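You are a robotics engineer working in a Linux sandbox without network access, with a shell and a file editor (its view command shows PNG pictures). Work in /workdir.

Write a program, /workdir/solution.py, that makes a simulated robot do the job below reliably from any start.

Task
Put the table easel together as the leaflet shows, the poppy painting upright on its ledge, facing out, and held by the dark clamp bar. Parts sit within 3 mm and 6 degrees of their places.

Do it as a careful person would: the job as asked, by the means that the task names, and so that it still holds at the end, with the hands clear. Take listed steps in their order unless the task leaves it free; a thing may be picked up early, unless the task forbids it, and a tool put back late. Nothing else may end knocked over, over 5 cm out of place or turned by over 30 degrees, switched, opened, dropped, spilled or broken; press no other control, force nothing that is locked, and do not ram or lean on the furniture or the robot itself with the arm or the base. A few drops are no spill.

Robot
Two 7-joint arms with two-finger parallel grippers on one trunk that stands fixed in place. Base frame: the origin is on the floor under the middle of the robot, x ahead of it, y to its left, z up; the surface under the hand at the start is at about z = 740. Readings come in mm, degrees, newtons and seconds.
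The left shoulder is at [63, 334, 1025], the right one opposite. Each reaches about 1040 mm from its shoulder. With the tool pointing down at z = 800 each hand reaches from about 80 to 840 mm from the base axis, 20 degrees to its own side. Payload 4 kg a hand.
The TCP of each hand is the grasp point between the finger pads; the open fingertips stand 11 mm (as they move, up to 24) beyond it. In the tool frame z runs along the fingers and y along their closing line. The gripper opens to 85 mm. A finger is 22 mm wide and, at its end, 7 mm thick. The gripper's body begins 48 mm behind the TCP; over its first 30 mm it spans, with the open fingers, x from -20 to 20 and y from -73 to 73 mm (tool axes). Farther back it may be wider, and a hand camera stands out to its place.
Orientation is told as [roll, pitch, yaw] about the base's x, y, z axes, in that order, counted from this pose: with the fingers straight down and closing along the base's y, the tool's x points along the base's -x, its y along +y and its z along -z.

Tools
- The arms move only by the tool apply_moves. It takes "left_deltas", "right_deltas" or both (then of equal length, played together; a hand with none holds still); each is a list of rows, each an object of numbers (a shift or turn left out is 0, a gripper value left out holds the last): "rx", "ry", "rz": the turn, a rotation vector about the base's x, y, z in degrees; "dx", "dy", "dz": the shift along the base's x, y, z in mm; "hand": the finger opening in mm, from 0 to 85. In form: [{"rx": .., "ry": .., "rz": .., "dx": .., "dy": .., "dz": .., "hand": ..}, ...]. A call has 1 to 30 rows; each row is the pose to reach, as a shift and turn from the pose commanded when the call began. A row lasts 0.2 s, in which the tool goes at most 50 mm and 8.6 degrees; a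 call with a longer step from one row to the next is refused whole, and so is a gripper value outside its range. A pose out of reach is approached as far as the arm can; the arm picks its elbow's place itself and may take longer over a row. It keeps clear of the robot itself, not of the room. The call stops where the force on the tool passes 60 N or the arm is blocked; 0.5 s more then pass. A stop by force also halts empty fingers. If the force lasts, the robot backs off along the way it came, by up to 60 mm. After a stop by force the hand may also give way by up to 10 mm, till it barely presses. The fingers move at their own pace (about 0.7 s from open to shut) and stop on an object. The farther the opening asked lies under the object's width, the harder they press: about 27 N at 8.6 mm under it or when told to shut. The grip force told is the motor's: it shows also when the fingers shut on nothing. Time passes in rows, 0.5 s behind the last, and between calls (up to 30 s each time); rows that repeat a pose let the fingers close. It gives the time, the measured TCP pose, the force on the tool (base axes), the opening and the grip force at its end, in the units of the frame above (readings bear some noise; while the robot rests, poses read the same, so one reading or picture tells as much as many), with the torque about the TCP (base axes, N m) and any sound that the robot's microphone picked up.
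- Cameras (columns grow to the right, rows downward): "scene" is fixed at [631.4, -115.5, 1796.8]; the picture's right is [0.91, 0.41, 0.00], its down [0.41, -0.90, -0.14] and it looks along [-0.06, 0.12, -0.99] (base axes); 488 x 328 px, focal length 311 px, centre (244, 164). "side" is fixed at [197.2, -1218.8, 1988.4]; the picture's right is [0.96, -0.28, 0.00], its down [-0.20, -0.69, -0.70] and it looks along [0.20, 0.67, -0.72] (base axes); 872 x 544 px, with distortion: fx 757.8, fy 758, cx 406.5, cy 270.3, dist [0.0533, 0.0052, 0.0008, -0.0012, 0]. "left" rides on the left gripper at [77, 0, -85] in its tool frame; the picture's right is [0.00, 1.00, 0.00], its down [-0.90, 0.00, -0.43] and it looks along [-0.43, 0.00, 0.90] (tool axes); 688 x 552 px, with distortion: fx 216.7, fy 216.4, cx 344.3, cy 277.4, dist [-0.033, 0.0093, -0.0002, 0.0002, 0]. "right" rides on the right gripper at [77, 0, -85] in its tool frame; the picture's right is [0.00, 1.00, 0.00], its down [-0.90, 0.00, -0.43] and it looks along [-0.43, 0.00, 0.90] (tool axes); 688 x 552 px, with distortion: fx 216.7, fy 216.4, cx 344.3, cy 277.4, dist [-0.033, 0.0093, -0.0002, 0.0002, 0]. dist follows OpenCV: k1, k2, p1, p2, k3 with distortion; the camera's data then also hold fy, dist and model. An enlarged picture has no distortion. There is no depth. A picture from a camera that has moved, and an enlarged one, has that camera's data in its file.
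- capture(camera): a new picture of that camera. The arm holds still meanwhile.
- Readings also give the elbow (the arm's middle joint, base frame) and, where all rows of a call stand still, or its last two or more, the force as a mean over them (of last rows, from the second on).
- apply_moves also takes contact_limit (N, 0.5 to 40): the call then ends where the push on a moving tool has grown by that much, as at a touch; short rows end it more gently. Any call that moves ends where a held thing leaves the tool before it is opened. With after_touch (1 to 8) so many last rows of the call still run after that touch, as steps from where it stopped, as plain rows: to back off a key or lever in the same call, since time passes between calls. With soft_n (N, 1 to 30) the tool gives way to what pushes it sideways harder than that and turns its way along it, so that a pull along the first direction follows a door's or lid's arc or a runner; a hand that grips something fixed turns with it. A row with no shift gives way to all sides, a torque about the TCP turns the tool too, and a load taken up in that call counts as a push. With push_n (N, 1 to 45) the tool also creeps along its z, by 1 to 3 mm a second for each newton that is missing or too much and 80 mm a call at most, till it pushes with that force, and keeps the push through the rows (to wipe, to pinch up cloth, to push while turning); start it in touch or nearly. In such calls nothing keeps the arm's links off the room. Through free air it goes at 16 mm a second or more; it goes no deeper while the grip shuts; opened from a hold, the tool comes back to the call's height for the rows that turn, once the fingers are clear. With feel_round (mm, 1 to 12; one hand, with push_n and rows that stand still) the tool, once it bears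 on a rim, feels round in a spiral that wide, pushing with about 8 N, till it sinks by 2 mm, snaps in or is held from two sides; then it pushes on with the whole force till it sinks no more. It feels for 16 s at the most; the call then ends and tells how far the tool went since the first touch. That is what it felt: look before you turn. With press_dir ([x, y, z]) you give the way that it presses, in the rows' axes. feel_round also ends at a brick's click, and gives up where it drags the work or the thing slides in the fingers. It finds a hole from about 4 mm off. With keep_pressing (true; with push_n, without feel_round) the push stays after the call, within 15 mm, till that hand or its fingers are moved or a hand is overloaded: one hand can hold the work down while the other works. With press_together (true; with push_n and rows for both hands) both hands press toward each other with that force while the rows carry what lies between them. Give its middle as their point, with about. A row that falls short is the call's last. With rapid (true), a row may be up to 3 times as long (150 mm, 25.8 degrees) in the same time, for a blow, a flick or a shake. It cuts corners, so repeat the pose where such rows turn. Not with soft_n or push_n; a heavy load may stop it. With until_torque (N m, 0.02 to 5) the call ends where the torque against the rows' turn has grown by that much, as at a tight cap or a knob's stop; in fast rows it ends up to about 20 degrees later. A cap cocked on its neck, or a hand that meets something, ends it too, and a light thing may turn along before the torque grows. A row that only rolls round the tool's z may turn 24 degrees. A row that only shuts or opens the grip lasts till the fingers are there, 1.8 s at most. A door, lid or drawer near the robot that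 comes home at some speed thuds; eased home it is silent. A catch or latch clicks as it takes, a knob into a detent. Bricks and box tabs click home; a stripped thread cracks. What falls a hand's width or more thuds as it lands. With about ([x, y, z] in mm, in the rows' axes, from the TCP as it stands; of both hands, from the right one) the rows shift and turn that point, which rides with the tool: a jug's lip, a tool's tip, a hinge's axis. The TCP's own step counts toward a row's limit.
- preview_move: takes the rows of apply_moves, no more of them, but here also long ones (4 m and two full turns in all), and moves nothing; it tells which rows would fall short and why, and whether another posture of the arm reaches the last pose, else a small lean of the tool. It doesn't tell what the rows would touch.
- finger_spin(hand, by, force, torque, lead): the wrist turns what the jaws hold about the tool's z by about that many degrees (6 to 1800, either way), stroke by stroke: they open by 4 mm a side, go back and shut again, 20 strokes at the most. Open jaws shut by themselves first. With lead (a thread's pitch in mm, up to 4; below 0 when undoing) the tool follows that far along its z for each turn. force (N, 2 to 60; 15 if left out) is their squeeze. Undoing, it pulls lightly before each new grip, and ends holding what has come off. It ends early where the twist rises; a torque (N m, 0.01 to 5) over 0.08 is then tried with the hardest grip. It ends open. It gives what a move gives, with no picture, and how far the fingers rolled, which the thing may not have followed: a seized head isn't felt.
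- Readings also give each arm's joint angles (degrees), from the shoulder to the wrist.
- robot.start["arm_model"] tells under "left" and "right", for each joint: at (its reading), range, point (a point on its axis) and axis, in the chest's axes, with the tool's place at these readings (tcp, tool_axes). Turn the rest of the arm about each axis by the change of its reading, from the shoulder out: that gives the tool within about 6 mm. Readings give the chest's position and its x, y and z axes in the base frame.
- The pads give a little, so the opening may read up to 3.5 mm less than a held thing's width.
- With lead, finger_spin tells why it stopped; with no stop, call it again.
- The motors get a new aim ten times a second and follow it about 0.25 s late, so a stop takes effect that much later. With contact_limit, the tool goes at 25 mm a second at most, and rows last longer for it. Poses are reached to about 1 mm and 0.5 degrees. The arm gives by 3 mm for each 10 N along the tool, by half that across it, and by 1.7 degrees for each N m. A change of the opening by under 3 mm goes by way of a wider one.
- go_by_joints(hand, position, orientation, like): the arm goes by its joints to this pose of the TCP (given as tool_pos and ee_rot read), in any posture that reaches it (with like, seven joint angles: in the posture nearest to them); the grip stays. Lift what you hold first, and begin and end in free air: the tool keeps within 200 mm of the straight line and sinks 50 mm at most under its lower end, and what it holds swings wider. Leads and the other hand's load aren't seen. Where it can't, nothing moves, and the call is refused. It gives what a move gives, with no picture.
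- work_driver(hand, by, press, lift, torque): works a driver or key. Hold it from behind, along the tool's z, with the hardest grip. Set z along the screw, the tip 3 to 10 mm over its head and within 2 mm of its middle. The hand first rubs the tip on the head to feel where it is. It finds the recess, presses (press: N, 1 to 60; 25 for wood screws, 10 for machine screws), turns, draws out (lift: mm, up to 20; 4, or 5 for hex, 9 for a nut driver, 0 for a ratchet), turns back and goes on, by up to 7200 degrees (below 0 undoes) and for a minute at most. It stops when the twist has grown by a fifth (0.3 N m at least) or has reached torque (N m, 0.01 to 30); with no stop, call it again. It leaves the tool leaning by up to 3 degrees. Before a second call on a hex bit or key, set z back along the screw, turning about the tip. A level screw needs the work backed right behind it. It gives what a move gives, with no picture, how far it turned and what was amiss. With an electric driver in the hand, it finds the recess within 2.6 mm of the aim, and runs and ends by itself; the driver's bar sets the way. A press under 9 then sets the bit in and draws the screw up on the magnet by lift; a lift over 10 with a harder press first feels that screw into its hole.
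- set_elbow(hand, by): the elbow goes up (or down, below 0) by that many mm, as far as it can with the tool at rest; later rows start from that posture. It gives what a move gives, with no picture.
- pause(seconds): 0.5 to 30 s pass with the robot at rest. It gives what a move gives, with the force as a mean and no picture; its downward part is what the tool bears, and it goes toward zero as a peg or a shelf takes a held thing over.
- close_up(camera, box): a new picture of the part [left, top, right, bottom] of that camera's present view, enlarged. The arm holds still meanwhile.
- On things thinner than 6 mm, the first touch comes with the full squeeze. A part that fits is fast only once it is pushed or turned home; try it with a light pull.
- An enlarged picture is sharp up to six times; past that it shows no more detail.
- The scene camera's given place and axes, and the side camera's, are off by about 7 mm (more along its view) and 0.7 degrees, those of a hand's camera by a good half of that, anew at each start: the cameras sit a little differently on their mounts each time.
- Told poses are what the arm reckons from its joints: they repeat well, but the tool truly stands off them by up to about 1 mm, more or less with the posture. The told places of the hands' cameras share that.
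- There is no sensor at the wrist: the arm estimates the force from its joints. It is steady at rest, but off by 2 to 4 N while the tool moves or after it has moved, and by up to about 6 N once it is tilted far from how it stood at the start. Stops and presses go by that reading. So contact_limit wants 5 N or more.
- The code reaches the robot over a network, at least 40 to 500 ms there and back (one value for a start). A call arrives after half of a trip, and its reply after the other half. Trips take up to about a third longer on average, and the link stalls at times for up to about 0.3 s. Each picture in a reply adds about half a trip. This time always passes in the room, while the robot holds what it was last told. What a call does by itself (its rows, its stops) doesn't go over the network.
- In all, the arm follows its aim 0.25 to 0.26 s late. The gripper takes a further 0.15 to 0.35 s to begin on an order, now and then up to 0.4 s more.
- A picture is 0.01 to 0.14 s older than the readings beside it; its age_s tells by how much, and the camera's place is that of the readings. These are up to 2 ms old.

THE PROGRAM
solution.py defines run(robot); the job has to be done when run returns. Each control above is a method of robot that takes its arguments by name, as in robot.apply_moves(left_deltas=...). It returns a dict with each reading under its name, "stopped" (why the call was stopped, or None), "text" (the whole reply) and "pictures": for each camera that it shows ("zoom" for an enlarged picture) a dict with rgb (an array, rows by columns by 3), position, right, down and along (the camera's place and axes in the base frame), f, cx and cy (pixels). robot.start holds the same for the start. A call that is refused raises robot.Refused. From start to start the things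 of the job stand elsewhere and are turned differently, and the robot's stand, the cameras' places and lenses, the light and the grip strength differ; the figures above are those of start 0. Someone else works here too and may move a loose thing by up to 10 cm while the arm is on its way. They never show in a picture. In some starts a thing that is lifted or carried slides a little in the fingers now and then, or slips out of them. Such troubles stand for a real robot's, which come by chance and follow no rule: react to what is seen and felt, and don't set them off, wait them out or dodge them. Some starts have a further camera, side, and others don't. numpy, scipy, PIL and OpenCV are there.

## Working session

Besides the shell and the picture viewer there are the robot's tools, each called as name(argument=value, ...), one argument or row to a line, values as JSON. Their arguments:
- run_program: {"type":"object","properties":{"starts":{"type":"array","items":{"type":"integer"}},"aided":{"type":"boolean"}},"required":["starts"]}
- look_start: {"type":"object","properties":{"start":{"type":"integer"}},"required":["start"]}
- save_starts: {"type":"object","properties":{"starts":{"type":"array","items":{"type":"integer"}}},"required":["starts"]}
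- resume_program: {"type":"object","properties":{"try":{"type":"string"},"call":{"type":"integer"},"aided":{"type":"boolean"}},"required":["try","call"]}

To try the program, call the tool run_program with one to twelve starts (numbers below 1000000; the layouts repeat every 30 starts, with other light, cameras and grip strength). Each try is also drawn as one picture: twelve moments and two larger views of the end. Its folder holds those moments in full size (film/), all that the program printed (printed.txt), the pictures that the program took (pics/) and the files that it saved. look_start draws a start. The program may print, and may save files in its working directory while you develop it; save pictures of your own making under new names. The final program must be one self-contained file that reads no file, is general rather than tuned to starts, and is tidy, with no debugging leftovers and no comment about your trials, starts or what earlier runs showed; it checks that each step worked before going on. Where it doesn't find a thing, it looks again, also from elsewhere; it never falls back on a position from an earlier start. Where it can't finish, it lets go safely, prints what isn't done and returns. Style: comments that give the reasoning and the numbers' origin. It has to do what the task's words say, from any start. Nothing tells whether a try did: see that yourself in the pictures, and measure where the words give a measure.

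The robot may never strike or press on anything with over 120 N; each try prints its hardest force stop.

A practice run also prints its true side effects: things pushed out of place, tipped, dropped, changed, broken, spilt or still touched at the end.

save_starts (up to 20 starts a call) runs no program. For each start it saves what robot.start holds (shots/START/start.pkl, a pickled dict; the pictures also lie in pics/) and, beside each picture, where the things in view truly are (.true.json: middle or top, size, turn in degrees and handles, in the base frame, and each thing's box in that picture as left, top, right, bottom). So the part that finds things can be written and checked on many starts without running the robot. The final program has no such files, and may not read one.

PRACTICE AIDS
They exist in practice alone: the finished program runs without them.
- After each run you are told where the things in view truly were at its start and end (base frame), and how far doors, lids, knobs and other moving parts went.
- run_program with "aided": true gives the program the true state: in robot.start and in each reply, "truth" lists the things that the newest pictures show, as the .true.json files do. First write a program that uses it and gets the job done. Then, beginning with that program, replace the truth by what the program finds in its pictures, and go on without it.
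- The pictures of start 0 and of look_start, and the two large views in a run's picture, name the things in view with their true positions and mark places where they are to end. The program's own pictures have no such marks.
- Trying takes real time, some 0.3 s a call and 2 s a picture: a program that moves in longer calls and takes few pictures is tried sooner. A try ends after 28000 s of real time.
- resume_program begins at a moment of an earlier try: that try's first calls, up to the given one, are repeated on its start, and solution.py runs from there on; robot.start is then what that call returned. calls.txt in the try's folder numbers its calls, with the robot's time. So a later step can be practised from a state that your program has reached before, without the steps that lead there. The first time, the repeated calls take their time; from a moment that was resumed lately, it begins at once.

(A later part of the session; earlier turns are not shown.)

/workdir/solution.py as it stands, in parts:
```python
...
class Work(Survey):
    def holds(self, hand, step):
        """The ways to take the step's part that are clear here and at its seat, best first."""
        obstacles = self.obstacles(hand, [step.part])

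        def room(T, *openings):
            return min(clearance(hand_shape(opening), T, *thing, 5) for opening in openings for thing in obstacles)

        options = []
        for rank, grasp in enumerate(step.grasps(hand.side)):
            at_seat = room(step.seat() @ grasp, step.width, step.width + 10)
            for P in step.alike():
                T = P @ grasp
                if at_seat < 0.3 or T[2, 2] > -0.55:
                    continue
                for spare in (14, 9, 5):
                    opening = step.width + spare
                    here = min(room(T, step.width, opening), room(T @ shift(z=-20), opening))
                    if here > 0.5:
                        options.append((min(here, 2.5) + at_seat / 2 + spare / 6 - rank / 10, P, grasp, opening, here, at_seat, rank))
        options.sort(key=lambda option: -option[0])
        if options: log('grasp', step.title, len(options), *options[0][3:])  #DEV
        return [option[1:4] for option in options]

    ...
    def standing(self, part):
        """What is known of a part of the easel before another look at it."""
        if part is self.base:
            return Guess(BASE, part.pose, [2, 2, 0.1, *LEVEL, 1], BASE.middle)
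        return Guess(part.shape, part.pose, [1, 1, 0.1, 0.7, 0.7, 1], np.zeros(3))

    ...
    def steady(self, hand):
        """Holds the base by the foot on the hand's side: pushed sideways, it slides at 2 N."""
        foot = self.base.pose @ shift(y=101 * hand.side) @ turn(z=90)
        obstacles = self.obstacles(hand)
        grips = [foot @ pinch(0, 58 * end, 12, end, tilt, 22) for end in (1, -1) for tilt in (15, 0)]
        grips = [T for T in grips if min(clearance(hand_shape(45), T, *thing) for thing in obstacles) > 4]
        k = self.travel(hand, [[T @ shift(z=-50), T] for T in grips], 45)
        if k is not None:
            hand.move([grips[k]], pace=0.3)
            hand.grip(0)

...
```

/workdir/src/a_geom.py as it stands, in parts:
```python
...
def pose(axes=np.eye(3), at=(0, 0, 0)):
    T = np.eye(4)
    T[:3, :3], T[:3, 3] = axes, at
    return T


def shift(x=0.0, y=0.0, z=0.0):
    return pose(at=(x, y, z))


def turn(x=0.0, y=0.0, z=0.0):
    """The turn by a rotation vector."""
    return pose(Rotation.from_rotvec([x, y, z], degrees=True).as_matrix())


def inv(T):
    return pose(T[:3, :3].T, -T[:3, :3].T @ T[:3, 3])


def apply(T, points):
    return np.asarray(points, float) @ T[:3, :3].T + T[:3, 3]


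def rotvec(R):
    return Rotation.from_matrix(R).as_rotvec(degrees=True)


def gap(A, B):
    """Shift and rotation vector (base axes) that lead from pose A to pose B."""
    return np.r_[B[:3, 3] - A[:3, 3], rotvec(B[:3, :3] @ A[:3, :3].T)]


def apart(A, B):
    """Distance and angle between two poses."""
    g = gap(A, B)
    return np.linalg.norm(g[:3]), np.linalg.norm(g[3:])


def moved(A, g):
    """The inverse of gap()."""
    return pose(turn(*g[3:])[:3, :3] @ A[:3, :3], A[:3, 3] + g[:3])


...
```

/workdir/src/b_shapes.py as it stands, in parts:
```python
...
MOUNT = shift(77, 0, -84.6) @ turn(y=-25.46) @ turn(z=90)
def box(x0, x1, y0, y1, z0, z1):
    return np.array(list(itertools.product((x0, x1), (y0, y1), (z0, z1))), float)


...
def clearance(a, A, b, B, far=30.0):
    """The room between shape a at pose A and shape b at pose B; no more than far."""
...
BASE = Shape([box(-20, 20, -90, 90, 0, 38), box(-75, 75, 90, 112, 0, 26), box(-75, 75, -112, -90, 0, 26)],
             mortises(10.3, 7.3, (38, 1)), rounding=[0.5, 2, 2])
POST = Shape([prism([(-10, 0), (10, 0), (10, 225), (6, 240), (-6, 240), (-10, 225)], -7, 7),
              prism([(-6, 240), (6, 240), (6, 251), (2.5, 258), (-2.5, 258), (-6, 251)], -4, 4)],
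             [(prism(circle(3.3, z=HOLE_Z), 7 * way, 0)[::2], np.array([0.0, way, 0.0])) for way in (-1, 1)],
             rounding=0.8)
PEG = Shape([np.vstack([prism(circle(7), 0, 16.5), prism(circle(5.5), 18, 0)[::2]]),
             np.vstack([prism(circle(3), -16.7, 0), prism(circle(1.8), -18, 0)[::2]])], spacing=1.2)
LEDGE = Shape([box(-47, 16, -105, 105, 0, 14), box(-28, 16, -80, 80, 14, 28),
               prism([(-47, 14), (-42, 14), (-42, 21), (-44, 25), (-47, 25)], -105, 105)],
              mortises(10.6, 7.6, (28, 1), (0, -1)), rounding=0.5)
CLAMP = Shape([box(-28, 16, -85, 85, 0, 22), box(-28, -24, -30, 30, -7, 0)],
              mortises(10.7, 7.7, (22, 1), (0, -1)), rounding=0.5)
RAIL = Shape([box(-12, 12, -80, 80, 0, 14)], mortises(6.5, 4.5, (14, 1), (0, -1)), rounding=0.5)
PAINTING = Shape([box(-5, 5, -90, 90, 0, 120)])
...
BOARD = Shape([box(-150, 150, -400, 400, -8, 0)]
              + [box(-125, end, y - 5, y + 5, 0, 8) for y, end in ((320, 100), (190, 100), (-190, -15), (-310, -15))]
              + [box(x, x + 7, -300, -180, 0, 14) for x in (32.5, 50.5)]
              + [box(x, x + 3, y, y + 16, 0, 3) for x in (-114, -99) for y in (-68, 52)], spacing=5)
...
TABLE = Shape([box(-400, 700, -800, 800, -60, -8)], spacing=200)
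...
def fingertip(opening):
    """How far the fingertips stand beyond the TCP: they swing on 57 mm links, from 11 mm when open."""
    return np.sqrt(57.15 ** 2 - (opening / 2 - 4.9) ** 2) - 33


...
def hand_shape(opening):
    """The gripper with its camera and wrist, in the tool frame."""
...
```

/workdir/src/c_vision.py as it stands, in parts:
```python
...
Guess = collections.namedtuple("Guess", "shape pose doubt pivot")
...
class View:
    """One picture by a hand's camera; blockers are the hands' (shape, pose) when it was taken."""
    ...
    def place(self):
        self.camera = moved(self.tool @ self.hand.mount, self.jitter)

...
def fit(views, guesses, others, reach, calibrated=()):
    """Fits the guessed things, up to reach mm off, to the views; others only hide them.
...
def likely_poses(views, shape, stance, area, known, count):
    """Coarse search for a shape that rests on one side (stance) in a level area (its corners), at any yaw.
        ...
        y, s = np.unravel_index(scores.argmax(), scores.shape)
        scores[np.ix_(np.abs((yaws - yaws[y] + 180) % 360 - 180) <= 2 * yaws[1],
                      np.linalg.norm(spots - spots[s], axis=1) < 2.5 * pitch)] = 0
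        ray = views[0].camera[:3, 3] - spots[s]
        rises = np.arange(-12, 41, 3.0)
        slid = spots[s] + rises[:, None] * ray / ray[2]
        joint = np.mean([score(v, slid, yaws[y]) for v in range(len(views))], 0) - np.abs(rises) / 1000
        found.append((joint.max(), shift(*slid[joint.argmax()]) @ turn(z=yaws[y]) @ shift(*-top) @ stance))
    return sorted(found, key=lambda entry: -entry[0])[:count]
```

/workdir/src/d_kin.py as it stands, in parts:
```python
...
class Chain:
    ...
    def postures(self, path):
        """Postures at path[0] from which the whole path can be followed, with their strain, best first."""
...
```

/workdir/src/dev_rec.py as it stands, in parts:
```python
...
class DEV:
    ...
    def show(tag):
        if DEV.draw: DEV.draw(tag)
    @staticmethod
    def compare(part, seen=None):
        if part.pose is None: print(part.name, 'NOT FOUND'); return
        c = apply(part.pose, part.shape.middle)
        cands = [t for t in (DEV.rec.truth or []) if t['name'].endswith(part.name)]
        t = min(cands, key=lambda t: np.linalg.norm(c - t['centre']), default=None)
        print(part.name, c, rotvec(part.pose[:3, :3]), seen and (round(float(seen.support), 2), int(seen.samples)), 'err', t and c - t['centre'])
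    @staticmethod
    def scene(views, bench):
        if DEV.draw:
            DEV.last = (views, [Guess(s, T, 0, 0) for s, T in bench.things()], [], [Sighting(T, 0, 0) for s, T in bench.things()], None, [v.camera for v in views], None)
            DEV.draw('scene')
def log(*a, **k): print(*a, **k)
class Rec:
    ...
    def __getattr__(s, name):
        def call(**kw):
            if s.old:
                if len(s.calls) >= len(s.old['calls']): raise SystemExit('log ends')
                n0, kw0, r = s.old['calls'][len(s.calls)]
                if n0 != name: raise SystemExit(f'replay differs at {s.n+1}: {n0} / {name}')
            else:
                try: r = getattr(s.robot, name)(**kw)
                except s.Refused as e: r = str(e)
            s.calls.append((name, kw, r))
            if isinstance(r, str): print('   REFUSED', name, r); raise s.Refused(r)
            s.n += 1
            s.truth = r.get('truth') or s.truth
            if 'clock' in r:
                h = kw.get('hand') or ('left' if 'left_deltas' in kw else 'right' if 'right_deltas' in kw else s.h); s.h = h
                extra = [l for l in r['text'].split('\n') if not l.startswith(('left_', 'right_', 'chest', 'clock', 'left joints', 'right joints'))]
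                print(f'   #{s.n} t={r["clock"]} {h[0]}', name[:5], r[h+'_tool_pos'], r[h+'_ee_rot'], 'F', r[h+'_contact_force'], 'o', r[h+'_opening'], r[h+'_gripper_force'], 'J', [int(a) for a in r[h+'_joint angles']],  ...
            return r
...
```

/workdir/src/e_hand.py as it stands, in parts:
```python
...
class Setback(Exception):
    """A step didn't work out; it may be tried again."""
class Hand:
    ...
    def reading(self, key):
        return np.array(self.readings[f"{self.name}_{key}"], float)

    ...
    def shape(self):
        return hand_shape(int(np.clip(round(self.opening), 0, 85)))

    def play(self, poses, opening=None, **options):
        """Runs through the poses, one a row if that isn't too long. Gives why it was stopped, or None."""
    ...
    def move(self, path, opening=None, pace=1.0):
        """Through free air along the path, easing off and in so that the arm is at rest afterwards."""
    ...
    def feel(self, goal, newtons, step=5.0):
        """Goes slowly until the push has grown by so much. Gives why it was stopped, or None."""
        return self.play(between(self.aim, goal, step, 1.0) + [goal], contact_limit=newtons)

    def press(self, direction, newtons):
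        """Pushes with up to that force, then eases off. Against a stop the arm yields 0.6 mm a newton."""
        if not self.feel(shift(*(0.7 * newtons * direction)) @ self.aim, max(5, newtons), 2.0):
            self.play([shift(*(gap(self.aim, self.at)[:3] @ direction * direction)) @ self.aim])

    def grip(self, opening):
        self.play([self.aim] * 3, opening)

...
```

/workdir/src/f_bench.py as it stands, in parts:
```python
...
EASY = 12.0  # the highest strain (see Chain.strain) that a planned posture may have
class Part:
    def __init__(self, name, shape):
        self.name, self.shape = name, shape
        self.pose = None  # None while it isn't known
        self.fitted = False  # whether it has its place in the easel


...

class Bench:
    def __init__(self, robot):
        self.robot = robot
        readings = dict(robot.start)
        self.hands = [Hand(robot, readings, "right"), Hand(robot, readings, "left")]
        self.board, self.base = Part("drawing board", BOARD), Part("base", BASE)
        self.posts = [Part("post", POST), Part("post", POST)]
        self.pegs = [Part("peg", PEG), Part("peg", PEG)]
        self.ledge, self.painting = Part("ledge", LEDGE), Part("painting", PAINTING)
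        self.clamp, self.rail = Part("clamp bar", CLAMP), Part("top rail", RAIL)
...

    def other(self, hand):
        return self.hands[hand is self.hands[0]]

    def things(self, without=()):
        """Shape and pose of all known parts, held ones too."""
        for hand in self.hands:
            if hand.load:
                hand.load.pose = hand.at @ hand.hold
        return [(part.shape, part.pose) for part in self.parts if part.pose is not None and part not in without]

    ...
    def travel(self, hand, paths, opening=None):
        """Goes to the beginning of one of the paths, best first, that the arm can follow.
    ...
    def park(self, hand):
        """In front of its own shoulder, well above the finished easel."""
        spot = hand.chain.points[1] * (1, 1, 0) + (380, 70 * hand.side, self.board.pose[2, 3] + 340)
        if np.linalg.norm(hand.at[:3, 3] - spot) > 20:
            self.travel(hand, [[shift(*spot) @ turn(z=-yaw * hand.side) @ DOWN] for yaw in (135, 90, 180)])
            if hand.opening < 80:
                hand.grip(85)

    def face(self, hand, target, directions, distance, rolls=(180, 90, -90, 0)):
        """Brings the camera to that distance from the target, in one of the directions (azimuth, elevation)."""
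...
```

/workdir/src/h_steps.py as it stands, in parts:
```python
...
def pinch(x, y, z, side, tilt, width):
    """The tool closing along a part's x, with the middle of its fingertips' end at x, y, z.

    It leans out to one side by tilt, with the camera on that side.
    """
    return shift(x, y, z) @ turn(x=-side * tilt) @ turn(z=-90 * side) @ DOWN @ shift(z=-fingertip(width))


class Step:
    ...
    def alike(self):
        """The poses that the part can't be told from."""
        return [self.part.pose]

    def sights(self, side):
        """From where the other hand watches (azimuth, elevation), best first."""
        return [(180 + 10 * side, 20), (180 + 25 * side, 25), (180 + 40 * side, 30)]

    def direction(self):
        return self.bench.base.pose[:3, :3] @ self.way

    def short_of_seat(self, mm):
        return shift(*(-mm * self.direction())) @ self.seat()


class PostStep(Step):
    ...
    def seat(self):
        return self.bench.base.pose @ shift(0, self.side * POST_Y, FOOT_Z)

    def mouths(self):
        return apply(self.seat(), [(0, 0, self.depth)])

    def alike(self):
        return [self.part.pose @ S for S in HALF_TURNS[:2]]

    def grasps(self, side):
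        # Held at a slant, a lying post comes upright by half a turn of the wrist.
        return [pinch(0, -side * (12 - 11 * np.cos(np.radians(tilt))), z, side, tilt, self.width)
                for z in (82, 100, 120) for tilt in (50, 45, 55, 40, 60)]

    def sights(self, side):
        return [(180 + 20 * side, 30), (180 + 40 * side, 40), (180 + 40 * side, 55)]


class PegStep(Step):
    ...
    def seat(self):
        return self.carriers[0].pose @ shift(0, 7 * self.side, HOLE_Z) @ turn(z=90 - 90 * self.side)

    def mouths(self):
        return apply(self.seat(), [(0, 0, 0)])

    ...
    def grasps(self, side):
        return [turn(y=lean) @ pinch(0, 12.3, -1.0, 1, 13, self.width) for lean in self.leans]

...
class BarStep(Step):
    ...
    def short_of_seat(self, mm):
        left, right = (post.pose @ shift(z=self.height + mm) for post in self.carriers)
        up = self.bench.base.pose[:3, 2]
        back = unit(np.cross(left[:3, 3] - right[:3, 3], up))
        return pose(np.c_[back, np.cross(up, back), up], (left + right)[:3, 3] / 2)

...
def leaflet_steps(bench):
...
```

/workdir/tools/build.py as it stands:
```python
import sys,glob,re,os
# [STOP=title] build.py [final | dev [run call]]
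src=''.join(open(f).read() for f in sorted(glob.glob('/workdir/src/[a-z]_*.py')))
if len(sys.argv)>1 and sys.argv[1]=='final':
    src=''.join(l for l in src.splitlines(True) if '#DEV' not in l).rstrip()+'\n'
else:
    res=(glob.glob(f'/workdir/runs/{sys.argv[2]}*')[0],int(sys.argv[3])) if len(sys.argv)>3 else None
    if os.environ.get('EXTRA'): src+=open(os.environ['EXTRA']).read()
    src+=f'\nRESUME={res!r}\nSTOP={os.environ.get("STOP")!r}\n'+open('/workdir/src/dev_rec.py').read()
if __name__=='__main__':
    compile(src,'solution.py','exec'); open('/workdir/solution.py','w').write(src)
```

```bash
cd /workdir && grep -A6 'grasp right post' runs/017*/dev.txt | cut -c1-200; cat > src/g_survey.py <<'E'
# ---------------------------------------------------------------------------
# Finding things
# ---------------------------------------------------------------------------

SEEN = 0.68  # a true fit has this share of its outline borne out, a chance one less
LEVEL = [0.1, 0.1]  # doubt in roll and pitch for what stands on the table

# The sides on which a part may rest, the usual one first.
STANCES = {BASE: [np.eye(4)], POST: [turn(x=90), turn(y=90)], PEG: [np.eye(4), turn(x=-90)],
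           LEDGE: [np.eye(4)], CLAMP: [np.eye(4)], RAIL: [np.eye(4), turn(y=90)], PAINTING: [np.eye(4)]}


def doubt(T, shift_mm, tilt, yaw):
    """Deviations in a part's own axes, from those about the level and the upright axes."""
    return np.r_[[shift_mm] * 3, np.where(np.abs(T[2, :3]) > 0.7, yaw, tilt)]


def best_of(sightings):
    return max(filter(None, sightings), key=lambda sighting: sighting.support, default=None)


class Survey(Bench):
    def spot_base(self, views, area):
        """Roughly, with the cameras as told. Gives whether the base is in the views."""
        sightings = [fit([view], [Guess(BASE, T, [15, 15, 8, *LEVEL, 5], BASE.middle)], [], 8)[0]
                     for view in views for T in likely_poses([view], BASE, np.eye(4), area, [], 4)]
        best = best_of(seen for seen in sightings if seen.support > SEEN and seen.samples > 150)
        log('base', [(round(float(s.support), 2), int(s.samples)) for s in sightings], best and best.pose[:3, 3])  #DEV
        if best:
            self.base.pose = facing_robot(best.pose)
        return best is not None

    def find_base(self, views):
        """In the views at hand, else from other places high above the table."""
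        area = apply(shift(z=self.board.pose[2, 3]), box(200, 800, -300, 300, 0, 0))
        if self.spot_base(views, area):
            return
        for x, hand in itertools.product((450, 600), self.hands):
            self.park(self.other(hand))
            self.face(hand, np.array([x, 0, area[0, 2]]), [(90 * hand.side, 75)], 450)
            if self.spot_base([self.view(hand, area)], area):
                return
        raise Setback("the easel's base isn't to be seen")

    def calibrate(self, hand, earlier):
        """Views of the base with the hand turned and leaning in different ways tell how its camera sits.

        Gives those views, or none if they don't agree, as when the base was moved meanwhile.
        """
        self.park(self.other(hand))
        views, outer = [], 90 * hand.side
        for azimuth, elevation, roll in ((outer, 40, 0), (180, 50, 180), (-outer, 50, 180), (0, 85, 0)):
            middle = apply(self.base.pose, BASE.middle)
            if self.face(hand, middle, [(azimuth, elevation), (azimuth, min(90, elevation + 15))], 270, [roll]):
                views.append(self.view(hand, apply(self.base.pose, BASE.corners), 50))
        for reach, seen in ((16, views), (4, earlier + views)):
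            guesses = [Guess(BASE, self.base.pose, [10, 10, 10, *LEVEL, 3], BASE.middle)]
            self.base.pose = fit(seen, guesses, [], reach, {view.hand: None for view in seen})[0].pose
        guesses = [Guess(BASE, self.base.pose, [0.1] * 6, BASE.middle)]
        DEV.show('calib')  #DEV
        supports = [fit([view], guesses, [], 1)[0].support for view in earlier + views]
        log('calib', hand.name, gap(MOUNT, hand.mount), self.base.pose[:3, 3], np.array(supports))  #DEV
        return views if len(views) > 2 and min(supports) > SEEN else []

    def look_down(self, spot, half):
        """Two views from above of the square that reaches half mm around a spot of the board, and its corners."""
        hand = self.hands[int(spot[1] > 0)]
        hand = self.other(hand) if hand.load else hand
        self.park(self.other(hand))
        middle = self.board.pose @ shift(*spot)
        views = []
        for azimuth in (180, 0):
            self.face(hand, middle[:3, 3], [(azimuth, 78), (azimuth, 86)], 400, [90, -90])
            views.append(self.view(hand, apply(middle, box(-half, half, -0.8 * half, 0.8 * half, 0, 0))))
        return views, apply(middle, box(-half, half, -half, half, 0, 0))

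    def review(self, views):
        """Brings what lies in the views up to date; a loose part that isn't borne out is missing."""
        guess = Guess(BOARD, self.board.pose, [15, 15, 0.01, 0.01, 0.01, 3], BOARD.middle)
        seen = fit(views, [guess], self.things([self.board]), 16)[0]
        log('board', seen.pose[:3, 3], round(seen.support, 2), seen.samples)  #DEV
        if seen.support > SEEN:
            self.board.pose = seen.pose
        for part in self.parts[1:]:
            if part.pose is not None and not part.fitted and all(hand.load is not part for hand in self.hands):
                seen = self.refit(part, views, Guess(part.shape, part.pose, doubt(part.pose, 1, 1, 2), part.shape.middle))
                DEV.compare(part, seen, 'review')  #DEV
                if seen.samples > 100:
                    part.pose = seen.pose if seen.support > SEEN else None
        self.settle()

    def refit(self, part, views, guess):
        """The part's sighting near the guess. A wide reach may stray, so it has to do clearly better."""
        near, wide = (fit(views, [guess], self.things([part]), reach)[0] for reach in (4, 16))
        return wide if wide.support > near.support + 0.03 else near

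    def search(self, part, views, area, stances):
        """The best sighting of the part in the views, or None."""
        known = self.things([part])
        sightings = []
        for stance in stances:
            for T in likely_poses(views, part.shape, stance, area, known, 4):
                seen = fit(views, [Guess(part.shape, T, doubt(T, 8, 10, 6), part.shape.middle)], known, 8)[0]
                # It has to rest on something, and not reach into it.
                room = min(clearance(part.shape, seen.pose, *thing) for thing in known + [(TABLE, self.board.pose)])
                log('   cand', part.name, apply(seen.pose, part.shape.middle), round(seen.support, 2), seen.samples, round(room, 1))  #DEV
                if seen.support > SEEN and seen.samples > 100 and abs(room) < 4:
                    sightings.append(seen)
        return best_of(sightings)

    def find_missing(self, near=None):
        """Looks over stretch after stretch, first around the point given, until all parts are known."""
        rounds = [([(-20, -220), (-20, 220)], 240), ([(-100, 0)], 130), ([(0, -400), (0, 0), (0, 400)], 240)]
        spots = [(x, y) for x in (-100, 100) for y in (-300, -100, 100, 300)]
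        if near is not None:
            near = apply(inv(self.board.pose), near)[:2]
            rounds = [([near], 240), ([near], 130)] + rounds
            spots.sort(key=lambda spot: np.linalg.norm(spot - near))
        for k, (stretch, half) in enumerate(rounds + [([spot], 130) for spot in spots]):
            def missing():  # a peg shows well enough only in the small squares
                return [part for part in self.parts if part.pose is None and not part.fitted
                        and (part.shape is PEG) == (half < 200)]

            if k and not missing():
                continue
            looks = [self.look_down(spot, half) for spot in stretch]
            self.review([view for views, _ in looks for view in views])
            for stances in (slice(1), slice(1, None)):
                for part in missing():
                    seen = best_of(self.search(part, *look, STANCES[part.shape][stances]) for look in looks)
                    part.pose = seen and seen.pose
                    self.settle()
                    DEV.compare(part, seen, 'found')  #DEV
            DEV.scene([view for views, _ in looks for view in views], self)  #DEV
        # Of two like parts, the left one goes to the left.
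        for left, right in (self.posts, self.pegs):
            if not left.fitted and all(hand.load is None for hand in self.hands) and right.pose is not None:
                if left.pose is None or left.pose[1, 3] < right.pose[1, 3]:
                    left.pose, right.pose = right.pose, left.pose

    def survey(self):
        blockers = [(hand.shape, hand.at) for hand in self.hands]
        self.find_base([View(hand.lens, hand, blockers) for hand in self.hands])
        self.board.pose = self.base.pose  # the base is set out in the board's middle
        for _ in range(3):
            views = self.calibrate(self.hands[0], [])
            if views and self.calibrate(self.hands[1], views):
                break
            for hand in self.hands:
                hand.mount = MOUNT
            self.find_base([])
        else:
            raise Setback("the views of the base don't agree")
        self.board.pose = levelled(self.board.pose, self.base.pose[2, 3])
        self.find_missing()


E
python3 - <<'E'
s=open('src/c_vision.py').read()
s=s.replace("    return sorted(found, key=lambda entry: -entry[0])[:count]","    return [T for _, T in sorted(found, key=lambda entry: -entry[0])[:count]]")
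open('src/c_vision.py','w').write(s)
s=open('src/f_bench.py').read()
s=s.replace('''        self.fitted = False  # whether it has its place in the easel
''','''        self.fitted = False  # whether it has its place in the easel
''')
s=s.replace('''class Bench:
''','''def levelled(T, z):
    """Upright at that height, with the same yaw."""
    return shift(*T[:2, 3], z) @ turn(z=np.degrees(np.arctan2(-T[0, 1], T[1, 1])))


def facing_robot(T):
    """For a shape that is alike from both sides: with its x away from the robot."""
    return T @ turn(z=180 * (T[0, 0] < 0))


class Bench:
''')
s=s.replace('''
    def other(self, hand):''','''        self.board.pose = shift(500, 0, 740)  # until it is seen: on the table, mid-way in the arms' reach
        self.steps = leaflet_steps(self)
        self.leaflet_back = 0.0

    def settle(self):
        """The base stands level on the board, and what is fitted goes with it."""
        if self.base.pose is not None:
            self.base.pose = levelled(facing_robot(self.base.pose), self.board.pose[2, 3])
        for step in self.steps:
            if step.part.fitted:
                step.part.pose = None if self.base.pose is None else step.seat()

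    def other(self, hand):''',1)
s=s.replace('''            if hand.opening < 80:
''','''            if hand.opening < 80 and not hand.load:
''')
open('src/f_bench.py','w').write(s)
s=open('src/dev_rec.py').read()
s=s.replace("def compare(part, seen=None):","def compare(part, seen=None, tag=''):").replace("print(part.name, 'NOT FOUND')","print(tag, part.name, 'NOT FOUND')").replace("        c = apply(part.pose, part.shape.middle)\n","        T = seen.pose if seen else part.pose\n        c = apply(T, part.shape.middle)\n").replace("print(part.name, c, rotvec(part.pose[:3, :3])","print(tag, part.name, c, rotvec(T[:3, :3])")
open('src/dev_rec.py','w').write(s)
E
cat > src/i_work.py <<'E'
# ---------------------------------------------------------------------------
# The work itself
# ---------------------------------------------------------------------------

TRIES = 6  # at one step
HOVER = 30.0  # mm before its mouth, where a part is first looked at


class Work(Survey):
    def holds(self, hand, step):
        """The ways to take the step's part that are clear here and at its seat, best first."""
        obstacles = self.obstacles(hand, [step.part])

        def room(T, *openings):
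            return min(clearance(hand_shape(opening), T, *thing, 5) for opening in openings for thing in obstacles)

        options = []
        for rank, grasp in enumerate(step.grasps(hand.side)):
            at_seat = room(step.seat() @ grasp, step.width, step.width + 10)
            for P in step.alike():
                T = P @ grasp
                if at_seat < 0.3 or T[2, 2] > -0.55:
                    continue
                for spare in (14, 9, 5):
                    opening = step.width + spare
                    here = min(room(T, step.width, opening), room(T @ shift(z=-20), opening))
                    if here > 0.5:
                        options.append((min(here, 2) + at_seat / 2 + spare / 6 - rank / 10, P, grasp, opening, here, at_seat, rank))
        options.sort(key=lambda option: -option[0])
        if options: log('grasp', step.title, len(options), *options[0][3:])  #DEV
        return [option[1:4] for option in options]

    def pick(self, hand, step):
        part = step.part
        for P, grasp, opening in self.holds(hand, step):
            strains = hand.chain.postures([step.short_of_seat(mm) @ grasp for mm in (step.depth + HOVER, 0)])[1]
            if not len(strains) or strains[0] > EASY:
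                continue
            if self.travel(hand, [[P @ grasp @ shift(z=-60), P @ grasp]], opening) is not None:
                break
        else:
            raise Setback("no grasp is free")
        views = [self.view(hand, apply(P, part.shape.corners), 15)]
        seen = self.refit(part, views, Guess(part.shape, P, doubt(P, 0.7, 0.5, 2), part.shape.middle))
        DEV.show('pick')  #DEV
        DEV.compare(part, seen, 'pick')  #DEV
        if seen.support < SEEN:
            part.pose = None
            raise Setback("it no longer lies where it was seen")
        part.pose = seen.pose
        part.pose = min(step.alike(), key=lambda Q: sum(apart(P, Q)))
        T = part.pose @ grasp
        hand.move([T @ shift(z=-45)], opening)
        hand.feel(T, 10)
        if apart(hand.at, T)[0] > 2.5:
            raise Setback("the fingers met something on their way")
        hand.grip(0)
        if abs(hand.opening - step.width) > 2.5:
            raise Setback(f"the fingers shut to {hand.opening:.0f} mm, not {step.width}")
        hand.load, hand.hold = part, inv(grasp)
        hand.move([shift(z=45) @ hand.aim], pace=0.3)

    def standing(self, part):
        """What is known of a part of the easel before another look at it."""
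        if part is self.base:
            return Guess(BASE, part.pose, [2, 2, 0.1, *LEVEL, 1], BASE.middle)
        return Guess(part.shape, part.pose, [1, 1, 0.1, 0.7, 0.7, 1], np.zeros(3))

    def in_fingers(self, hand, T):
        """What is known of a held part: it can slide between the pads, and turn about their closing line."""
        pads = inv(T) @ hand.at @ shift(z=fingertip(hand.opening) - 5)
        closing = np.abs(pads[:3, 1]) > 0.7
        return Guess(hand.load.shape, T, np.r_[np.where(closing, 1, 4), np.where(closing, 5, 1)], pads[:3, 3])

    def measure(self, hand, step, watchers):
        """Finds the held part and what it is to go on in the same pictures, so that the cameras' errors cancel."""
        part, carriers = hand.load, step.carriers
        views = [self.view(each, step.mouths(), 35) for each in watchers]
        whole = np.vstack([step.mouths(), apply(hand.at @ hand.hold, part.shape.corners)])
        views.append(self.view(watchers[-1], whole, 70))
        pads = hand.at @ shift(z=fingertip(hand.opening) - 5)
        held = None
        for angle in (0, 10, -10, 20, -20, 30, -30):
            if held is None or held.support < 0.85:
                T = pads @ turn(y=angle) @ inv(pads) @ hand.at @ hand.hold
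                held = best_of([held, self.refit(part, views, self.in_fingers(hand, T))])
        guesses = [self.in_fingers(hand, held.pose)] + [self.standing(carrier) for carrier in carriers]
        sightings = fit(views, guesses, self.things([part] + carriers), 4)
        DEV.show('measure')  #DEV
        for each, seen in zip([part] + carriers, sightings):
            DEV.compare(each, seen, f'  moved {gap(each.pose, seen.pose)}')  #DEV
            if seen.support < SEEN:
                raise Setback(f"the {each.name} isn't to be seen where it should be")
            each.pose = seen.pose
        log('  rel', gap(step.seat(), part.pose))  #DEV
        hand.hold = inv(hand.at) @ part.pose

    def steady(self, hand):
        """Holds the base by the foot on the hand's side: pushed sideways, it slides at 2 N."""
        foot = self.base.pose @ shift(y=101 * hand.side) @ turn(z=90)
        obstacles = self.obstacles(hand)
        grips = [foot @ pinch(0, 58 * end, 12, end, tilt, 22) for end in (1, -1) for tilt in (15, 0)]
        grips = [T for T in grips if min(clearance(hand_shape(45), T, *thing) for thing in obstacles) > 4]
        k = self.travel(hand, [[T @ shift(z=-50), T] for T in grips], 45)
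        if k is not None:
            hand.move([grips[k]], pace=0.3)
            hand.grip(0)

    def ease_in(self, hand, step, rim):
        """Brings the part past an edge that it meets rim mm short of its seat. Gives the aim's allowance.

        The base slides under the least drag, so a part that bears on the edge is lifted and tried a
        little to the side. Going 4.5 mm too far presses with 7 N or so.
        """
        way = step.direction()
        across = np.array([self.base.pose[:3, 0], np.cross(way, self.base.pose[:3, 0])])
        # Friction leaves the arm some tenths of a mm off its aim, alike in like moves.
        allowance = gap(hand.at @ hand.hold, hand.aim @ hand.hold)
        for k, aside in enumerate(step.asides):
            allowance[:3] -= allowance[:3] @ way * way
            aside = np.r_[aside @ across, 0, 0, 0]
            back = [shift(*(-mm * way)) @ hand.aim for mm in (4, 8)] if k else []
            hand.play(back + [moved(step.short_of_seat(rim + mm), allowance + aside) @ inv(hand.hold)
                              for mm in (4, 2, 0.5, -1, -2.5, -4.5, -4.5)])
            miss = gap(step.short_of_seat(rim), hand.at @ hand.hold)
            log('  peck', k, aside[:3], miss)  #DEV
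            if miss[:3] @ way > 1.8:
                return allowance + aside
            allowance -= 0.4 * (miss - aside)
        raise Setback("it catches on an edge")

    def insert(self, hand, step):
        allowance = np.zeros(6)

        def slide(mm):
            goal = moved(step.short_of_seat(mm), allowance) @ inv(hand.hold)
            for _ in range(3):  # the force reading alone may stop it
                if gap(hand.at, goal)[:3] @ step.direction() > 3:
                    hand.feel(goal, 10)

        for rim in step.rims:
            slide(rim + 4)
            allowance = self.ease_in(hand, step, rim)
        slide(-1)
        hand.press(step.direction(), step.push)

    def withdraw(self, hand):
        """Lets go of what the fingers are shut on, and backs away if they are near anything."""
        if hand.reading("gripper_force") > 5 and hand.opening > 3:
            hand.grip(min(85, hand.opening + 10))
        hand.load = None
        if self.room(hand, hand.at, self.obstacles(hand)) < 25:
            hand.move([hand.aim @ shift(z=-60)], pace=0.4)

    def inspect(self, step, watchers):
        """Whether the part, let go, sits in its place."""
        part = step.part
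        around = [self.base] + [carrier for carrier in step.carriers if carrier is not self.base]
        views = [self.view(each, apply(step.seat(), part.shape.corners), 60) for each in watchers]
        guesses = [Guess(part.shape, step.seat(), [2] * 6, np.zeros(3))] + [self.standing(each) for each in around]
        sightings = fit(views, guesses, self.things([part] + around), 4)
        DEV.show('verify')  #DEV
        for each, seen in zip([part] + around, sightings):
            DEV.compare(each, seen, 'verify')  #DEV
            if seen.support > SEEN:
                each.pose = seen.pose
        log('DONE', step.title, DEV.rec.n, gap(step.seat(), part.pose))  #DEV
        dist, angle = apart(step.seat(), part.pose)
        return sightings[0].support > SEEN and dist < 2.5 and angle < 5

    def put_in(self, step):
        part = step.part
        if part.pose is None:
            raise Setback("it isn't to be found")
        self.focus = apply(part.pose, part.shape.middle)
        hand = next((each for each in self.hands if each.load), None)
        if hand is None:
            hand = self.hands[int((step.side or apply(inv(self.base.pose), self.focus)[1]) > 0)]
            self.park(self.other(hand))
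            self.pick(hand, step)
        other = self.other(hand)
        path = [step.short_of_seat(mm) @ inv(hand.hold) for mm in (step.depth + HOVER, 0)]
        if self.travel(hand, [path]) is None:
            raise Setback("there is no way to its place")
        sight = (other, step.mouths().mean(0) + (0, 0, 20), step.sights(hand.side), 220)
        watchers = [hand] + [other] * self.face(*sight)
        self.measure(hand, step, watchers)
        hand.move([step.short_of_seat(step.depth + 6) @ inv(hand.hold)], pace=0.2)
        self.measure(hand, step, watchers)
        if part.shape is PEG:
            self.steady(other)
        self.insert(hand, step)
        if part.shape is PEG:
            self.withdraw(other)
            self.face(*sight)
        self.measure(hand, step, watchers)
        if abs(gap(step.seat(), part.pose)[:3] @ step.direction()) > 2.5:
            raise Setback("it didn't go home")
        self.withdraw(hand)
        part.fitted = self.inspect(step, watchers)
        self.settle()
        if not part.fitted:
            part.pose = None
            raise Setback("it didn't stay in its place")

    def recover(self, step):
        for hand in self.hands:
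            if hand.load and hand.opening < 3:
                self.focus = apply(hand.at @ hand.hold, hand.load.shape.middle)
                hand.load.pose, hand.load = None, None
                hand.move([shift(z=40) @ hand.aim], pace=0.4)
            if hand.load:
                raise SystemExit('setback with load')  #DEV
            else:
                self.withdraw(hand)
        self.find_missing(self.focus)

    def assemble(self):
        self.survey()
        for step in self.steps:
            for _ in range(TRIES):
                if step.part.fitted:
                    break
                try:
                    self.put_in(step)
                except (Setback, self.robot.Refused) as trouble:
                    print(f"The {step.title}: {trouble}.")
                    self.recover(step)
            if not step.part.fitted:
                return


def run(robot):
    Work(robot).assemble()
E
python3 tools/build.py dev 021 49
```

```text
grasp right post 36 34 2.4049554047789243 5 1
   #53 t=154.1 r apply [471.5, -300.7, 818.7] [-2.7, 45.1, -91.8] F [3.4, -1.1, 1.1] o 33.9 0.1 J [-61, 71, -67, 102, 23, 50, 84] 
post [ 469.85 -289.68  762.9 ] [   2.07 -126.5   126.29] (1.0, 166) err [-0.15 -0.68 -0.1 ]
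   #55 t=156.1 r apply [471.3, -284.3, 800.2] [-2.8, 45.1, -91.8] F [0.7, -2.1, 0.6] o 33.9 0.0 J [-59, 72, -65, 103, 24, 46, 83] 
   #56 t=158.6 r apply [470.4, -259.4, 775.5] [-2.8, 45.1, -91.8] F [2.2, -2.1, -0.1] o 33.9 0.1 J [-56, 74, -63, 105, 26, 41, 82] {'contact_limit': 8}
   #57 t=160.6 r apply [470.3, -259.4, 775.8] [-2.7, 45.1, -91.8] F [3.9, -1.6, -0.2] o 19.9 27.1 J [-56, 74, -63, 105, 26, 41, 82] 
   #58 t=162.9 r apply [470.0, -259.5, 815.7] [-2.7, 45.1, -91.8] F [0.0, -1.2, -2.8] o 19.9 26.7 J [-57, 70, -66, 105, 23, 44, 80] 
```

resume_program(
  try="021_start0",
  call=49,
  aided=true,
)

```text
start 0: the program ran to its end; ended at 344 s after 105 calls; force stops 0; side effects: none; picture: runs/023_start0/film.png
truly, at the start (base frame, mm): easel post middle [470.0, 219.0, 763.0], turned 89.0 degrees; easel peg middle [465.0, 16.0, 755.0], turned -164.0 degrees; easel post middle [470.0, -289.0, 763.0], turned 91.0 degrees; easel peg middle [465.0, -86.0, 755.0], turned -164.0 degrees; easel ledge middle [542.0, 220.0, 770.0], turned -90.0 degrees; poppy painting middle [615.0, -275.0, 808.0], turned -90.0 degrees; dark clamp bar middle [674.0, 299.0, 762.0], turned 18.0 degrees; easel top rail middle [530.0, -285.0, 763.0], turned -90.0 degrees; easel base middle [575.0, -35.0, 767.0], turned -90.0 degrees; table easel drawing board middle [570.0, -35.0, 751.0], turned -90.0 degrees; table easel leaflet middle [890.0, -113.0, 873.0], turned -78.0 degrees
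truly, at the end (base frame, mm): easel post middle [576.0, 25.0, 881.0], turned 90.0 degrees; easel peg middle [576.0, 32.0, 814.0], turned 168.0 degrees; easel post middle [576.0, -95.0, 881.0], turned 89.0 degrees; easel peg middle [575.0, -103.0, 814.0], turned 166.0 degrees; easel ledge middle [542.0, 220.0, 770.0], turned -90.0 degrees; poppy painting middle [616.0, -279.0, 808.0], turned -90.0 degrees; dark clamp bar middle [674.0, 299.0, 762.0], turned 18.0 degrees; easel top rail middle [530.0, -285.0, 763.0], turned -90.0 degrees; easel base middle [576.0, -35.0, 767.0], turned -90.0 degrees; table easel drawing board middle [570.0, -35.0, 751.0], turned -90.0 degrees
>.Setback: the left arm fell short

During handling of the above exception, another exception occurred:

Traceback (most recent call last):
<run_path>.Setback: the left arm fell short
cpu 10 real 369
```

```bash
cd /workdir && grep -v '^   ' runs/023*/dev.txt | cut -c1-200 | head -90
```

```text
grasp right post 36 34 2.536821510282966 5 1
pick post [ 469.75 -289.54  762.9 ] [   2.17 -126.43  126.29] (1.0, 168) err [-0.25 -0.54 -0.1 ]
  moved [-0.29 -0.7   1.12  0.4   0.14  1.69] post [575.75 -96.24 946.48] [0.3  0.13 1.99] (0.98, 104) err [-0.25 -1.24  1.48]
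  moved [ 0.51 -1.27  0.04 -0.02 -0.02 -0.21] base [575.71 -35.8  767.51] [-0.02 -0.02 -0.1 ] (0.96, 516) err [ 0.71 -0.8   0.51]
  rel [-0.17  0.23 64.94  0.32  0.15  2.09]
  moved [-0.06 -0.06  0.14  0.08  0.41  0.07] post [576.11 -95.57 921.14] [-0.02  0.48  0.39] (0.98, 170) err [ 1.11 -1.57  1.14]
  moved [-0.3   0.03  0.06  0.02 -0.02  0.1 ] base [575.4  -35.78 767.57] [ 0.   -0.03  0.01] (0.96, 434) err [ 0.4  -0.78  0.57]
  rel [-0.39  0.17 39.57 -0.02  0.52  0.38]
  peck 0 [0. 0. 0.] [-0.39 -0.01 -3.29  0.17  0.15  0.03]
  moved [ 0.19 -0.27  0.01 -0.59 -0.4   0.76] post [574.61 -95.84 882.63] [-0.22 -0.35  0.93] (0.95, 157) err [-0.39 -0.84  1.63]
  moved [ 0.03 -0.04  0.05 -0.15 -0.07  0.03] base [575.41 -35.77 767.63] [-0.15 -0.11  0.03] (0.93, 483) err [ 0.41 -0.77  0.63]
  rel [-0.08 -0.51  0.85 -0.07 -0.24  0.9 ]
verify post [575.08 -95.7  882.56] [-0.26 -0.1   0.79] (0.95, 221) err [ 0.08 -0.7   1.56]
verify base [575.41 -35.31 767.63] [-0.1  -0.1   0.02] (0.96, 625) err [ 0.41 -0.31  0.63]
DONE right post 77 [-0.15 -0.94  0.82 -0.16  0.    0.76]
CHECKPOINT 77 cpu 3
grasp left peg 6 28 2.210856852524664 1.497793687012356 0
pick peg [465.35  15.48 755.37] [-0.14 25.01 -0.02] (1.0, 92) err [ 0.35 -0.52  0.37]
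  moved [-0.89 -0.16  0.18 -0.16  0.1   0.05] peg [574.46  79.46 814.63] [-0.07  0.36  0.16] (0.97, 110) err [ 0.46 -0.54  0.63]
  moved [ 0.22  0.1   0.23  0.19 -0.44  0.33] post [574.65  24.31 881.7 ] [ 0.19 -0.44  0.35] (0.99, 187) err [-0.35 -0.69  0.7 ]
  moved [-0.1  -0.31 -0.16  0.02 -0.03 -0.05] base [575.33 -35.66 767.32] [ 0.02 -0.03 -0.03] (0.94, 371) err [ 0.33 -0.66  0.32]
  rel [-0.66 47.92 -0.1  -0.26  0.81 -0.19]
  moved [-0.08  0.06  0.15  0.53  0.14  0.3 ] peg [575.12  55.78 814.98] [0.62 0.09 0.44] (0.98, 152) err [ 0.12 -1.22  0.98]
  moved [ 0.09  0.04  0.15  0.04 -0.11  0.12] post [574.49  24.25 881.85] [ 0.23 -0.55  0.47] (0.98, 180) err [-0.51 -0.75  0.85]
  moved [ 0.03  0.03 -0.09  0.02 -0.02 -0.04] base [575.36 -35.63 767.23] [ 0.04 -0.05 -0.07] (0.95, 355) err [ 0.36 -0.63  0.23]
  rel [ 0.04 24.25  0.1   0.38  0.65 -0.03]
  peck 0 [0. 0. 0.] [ 1.71  0.75  0.12  0.4  -0.24  0.55]
  peck 1 [0. 0. 0.] [ 0.34  0.83 -0.09  0.4  -0.14  0.43]
  peck 2 [-0.   -0.    1.12] [ 0.06 -4.54  1.6  -0.59 -0.04 -0.36]
  moved [ 0.42  0.15 -1.33  1.88  0.08  0.68] peg [574.94  29.67 814.92] [ 1.63 -0.43  0.76] (0.99, 65) err [-0.06 -0.33  0.92]
  moved [ 0.8  -1.17  0.    0.79 -0.59 -0.1 ] post [573.95  21.31 881.81] [ 1.02 -1.15  0.37] (1.0, 161) err [-0.05 -0.69  0.81]
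  moved [ 0.42 -1.22  0.03  0.04 -0.03 -0.35] base [575.77 -36.86 767.27] [ 0.08 -0.08 -0.42] (0.94, 303) err [-0.23 -0.86  0.27]
  rel [-0.31  0.17 -0.05  0.6   0.72  0.41]
verify peg [576.57  30.65 814.16] [-1.97 -1.24  1.43] (1.0, 122) err [ 0.57 -0.35  0.16]
verify base [576.05 -36.91 767.27] [ 0.01 -0.1  -0.28] (0.96, 363) err [ 0.05 -0.91  0.27]
verify post [575.99  22.93 881.85] [ 0.17 -0.27 -0.31] (1.0, 138) err [-0.01 -1.07  0.85]
DONE left peg 114 [ 0.23  0.52 -0.72 -2.15 -0.97  1.73]
CHECKPOINT 114 cpu 6
grasp right peg 6 28 2.232309091563433 1.4977936870123418 0
pick peg [465.21 -85.49 755.2 ] [-38.9   -0.86 175.57] (0.99, 94) err [0.21 0.51 0.2 ]
  moved [ 0.57 -0.99  0.82 -0.27  0.04 -0.54] peg [ 576.   -152.85  815.13] [ -0.33   0.72 178.98] (0.99, 169) err [ 1.   -0.85  0.13]
  moved [-0.02 -0.06  0.23  0.03  0.14 -0.1 ] post [576.08 -97.03 881.7 ] [ 0.03  0.14 -0.38] (0.98, 181) err [ 1.08 -1.03  0.7 ]
  moved [ 0.25  0.3  -0.1  -0.04  0.06 -0.13] base [576.36 -36.6  767.37] [-0.04  0.06 -0.41] (0.96, 283) err [ 0.36 -0.6   0.37]
  rel [  0.13 -48.86   0.43  -0.49  -0.35  -0.64]
  moved [-0.05 -0.31  0.28  0.03  0.08  0.28] peg [ 575.51 -128.12  815.06] [  0.04   0.02 179.9 ] (1.0, 176) err [ 0.51 -1.12  1.06]
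  moved [ 0.11  0.1   0.21  0.02  0.   -0.  ] post [576.2  -96.98 881.91] [ 0.05  0.14 -0.38] (0.98, 171) err [ 1.2  -0.98  0.91]
  moved [ 0.61 -0.1  -0.09 -0.08  0.09  0.01] base [577.   -36.68 767.29] [-0.12  0.15 -0.41] (0.98, 248) err [ 1.   -0.68  0.29]
  rel [ -0.47 -24.2    0.16  -0.07  -0.12   0.28]
  peck 0 [0. 0. 0.] [ 0.16  4.78 -0.17 -0.07 -0.12 -0.22]
  moved [-0.35 -0.11 -0.31 -0.44  0.01 -0.3 ] peg [ 575.95 -102.66  814.91] [  0.34   0.53 179.44] (1.0, 88) err [-0.05 -0.66  0.91]
  moved [-0.11  0.68  0.   -0.62 -0.12  1.34] post [575.82 -94.91 881.91] [-0.57  0.02  0.96] (0.99, 147) err [ 0.82 -0.91  0.91]
  moved [-0.77  0.84  0.03  0.01 -0.08  0.26] base [576.21 -35.83 767.32] [-0.11  0.07 -0.15] (0.97, 330) err [ 0.21 -0.83  0.32]
  rel [ 0.04 -0.09 -0.06  0.23  0.19 -1.52]
verify peg [ 575.65 -103.25  814.25] [  0.31  -5.49 179.17] (0.97, 122) err [ 0.65 -0.25  0.25]
verify base [576.32 -35.59 767.3 ] [-0.02  0.01 -0.02] (0.99, 388) err [ 0.32 -0.59  0.3 ]
verify post [576.4  -95.95 881.91] [0.08 0.18 0.39] (0.99, 129) err [ 0.4  -0.95  0.91]
DONE right peg 150 [-0.59 -0.4  -0.65  3.43  0.03 -1.14]
CHECKPOINT 150 cpu 9
grasp ledge 3 77 5 5 0
posture change left [-35.02  31.39 -43.7   60.15   1.29  94.77 -93.93] 0.7178946519836747
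The ledge: the left arm fell short.
posture change left [  13.67   18.66  -16.87   69.63    5.34   92.45 -119.47] 0.3605955367683411
Traceback (most recent call last):
  File "solution.py", line 1374, in assemble
  File "solution.py", line 1455, in _dev_put_in
  File "solution.py", line 1329, in put_in
  File "solution.py", line 1188, in pick
  File "solution.py", line 783, in travel
  File "solution.py", line 620, in move
<run_path>.Setback: the left arm fell short

During handling of the above exception, another exception occurred:

Traceback (most recent call last):
  File "solution.py", line 1465, in run
  File "solution.py", line 1383, in run
  File "solution.py", line 1377, in assemble
  File "solution.py", line 1365, in recover
  File "solution.py", line 942, in find_missing
  File "solution.py", line 889, in look_down
  File "solution.py", line 807, in face
  File "solution.py", line 783, in travel
  File "solution.py", line 620, in move
<run_path>.Setback: the left arm fell short
cpu 10 real 369
```

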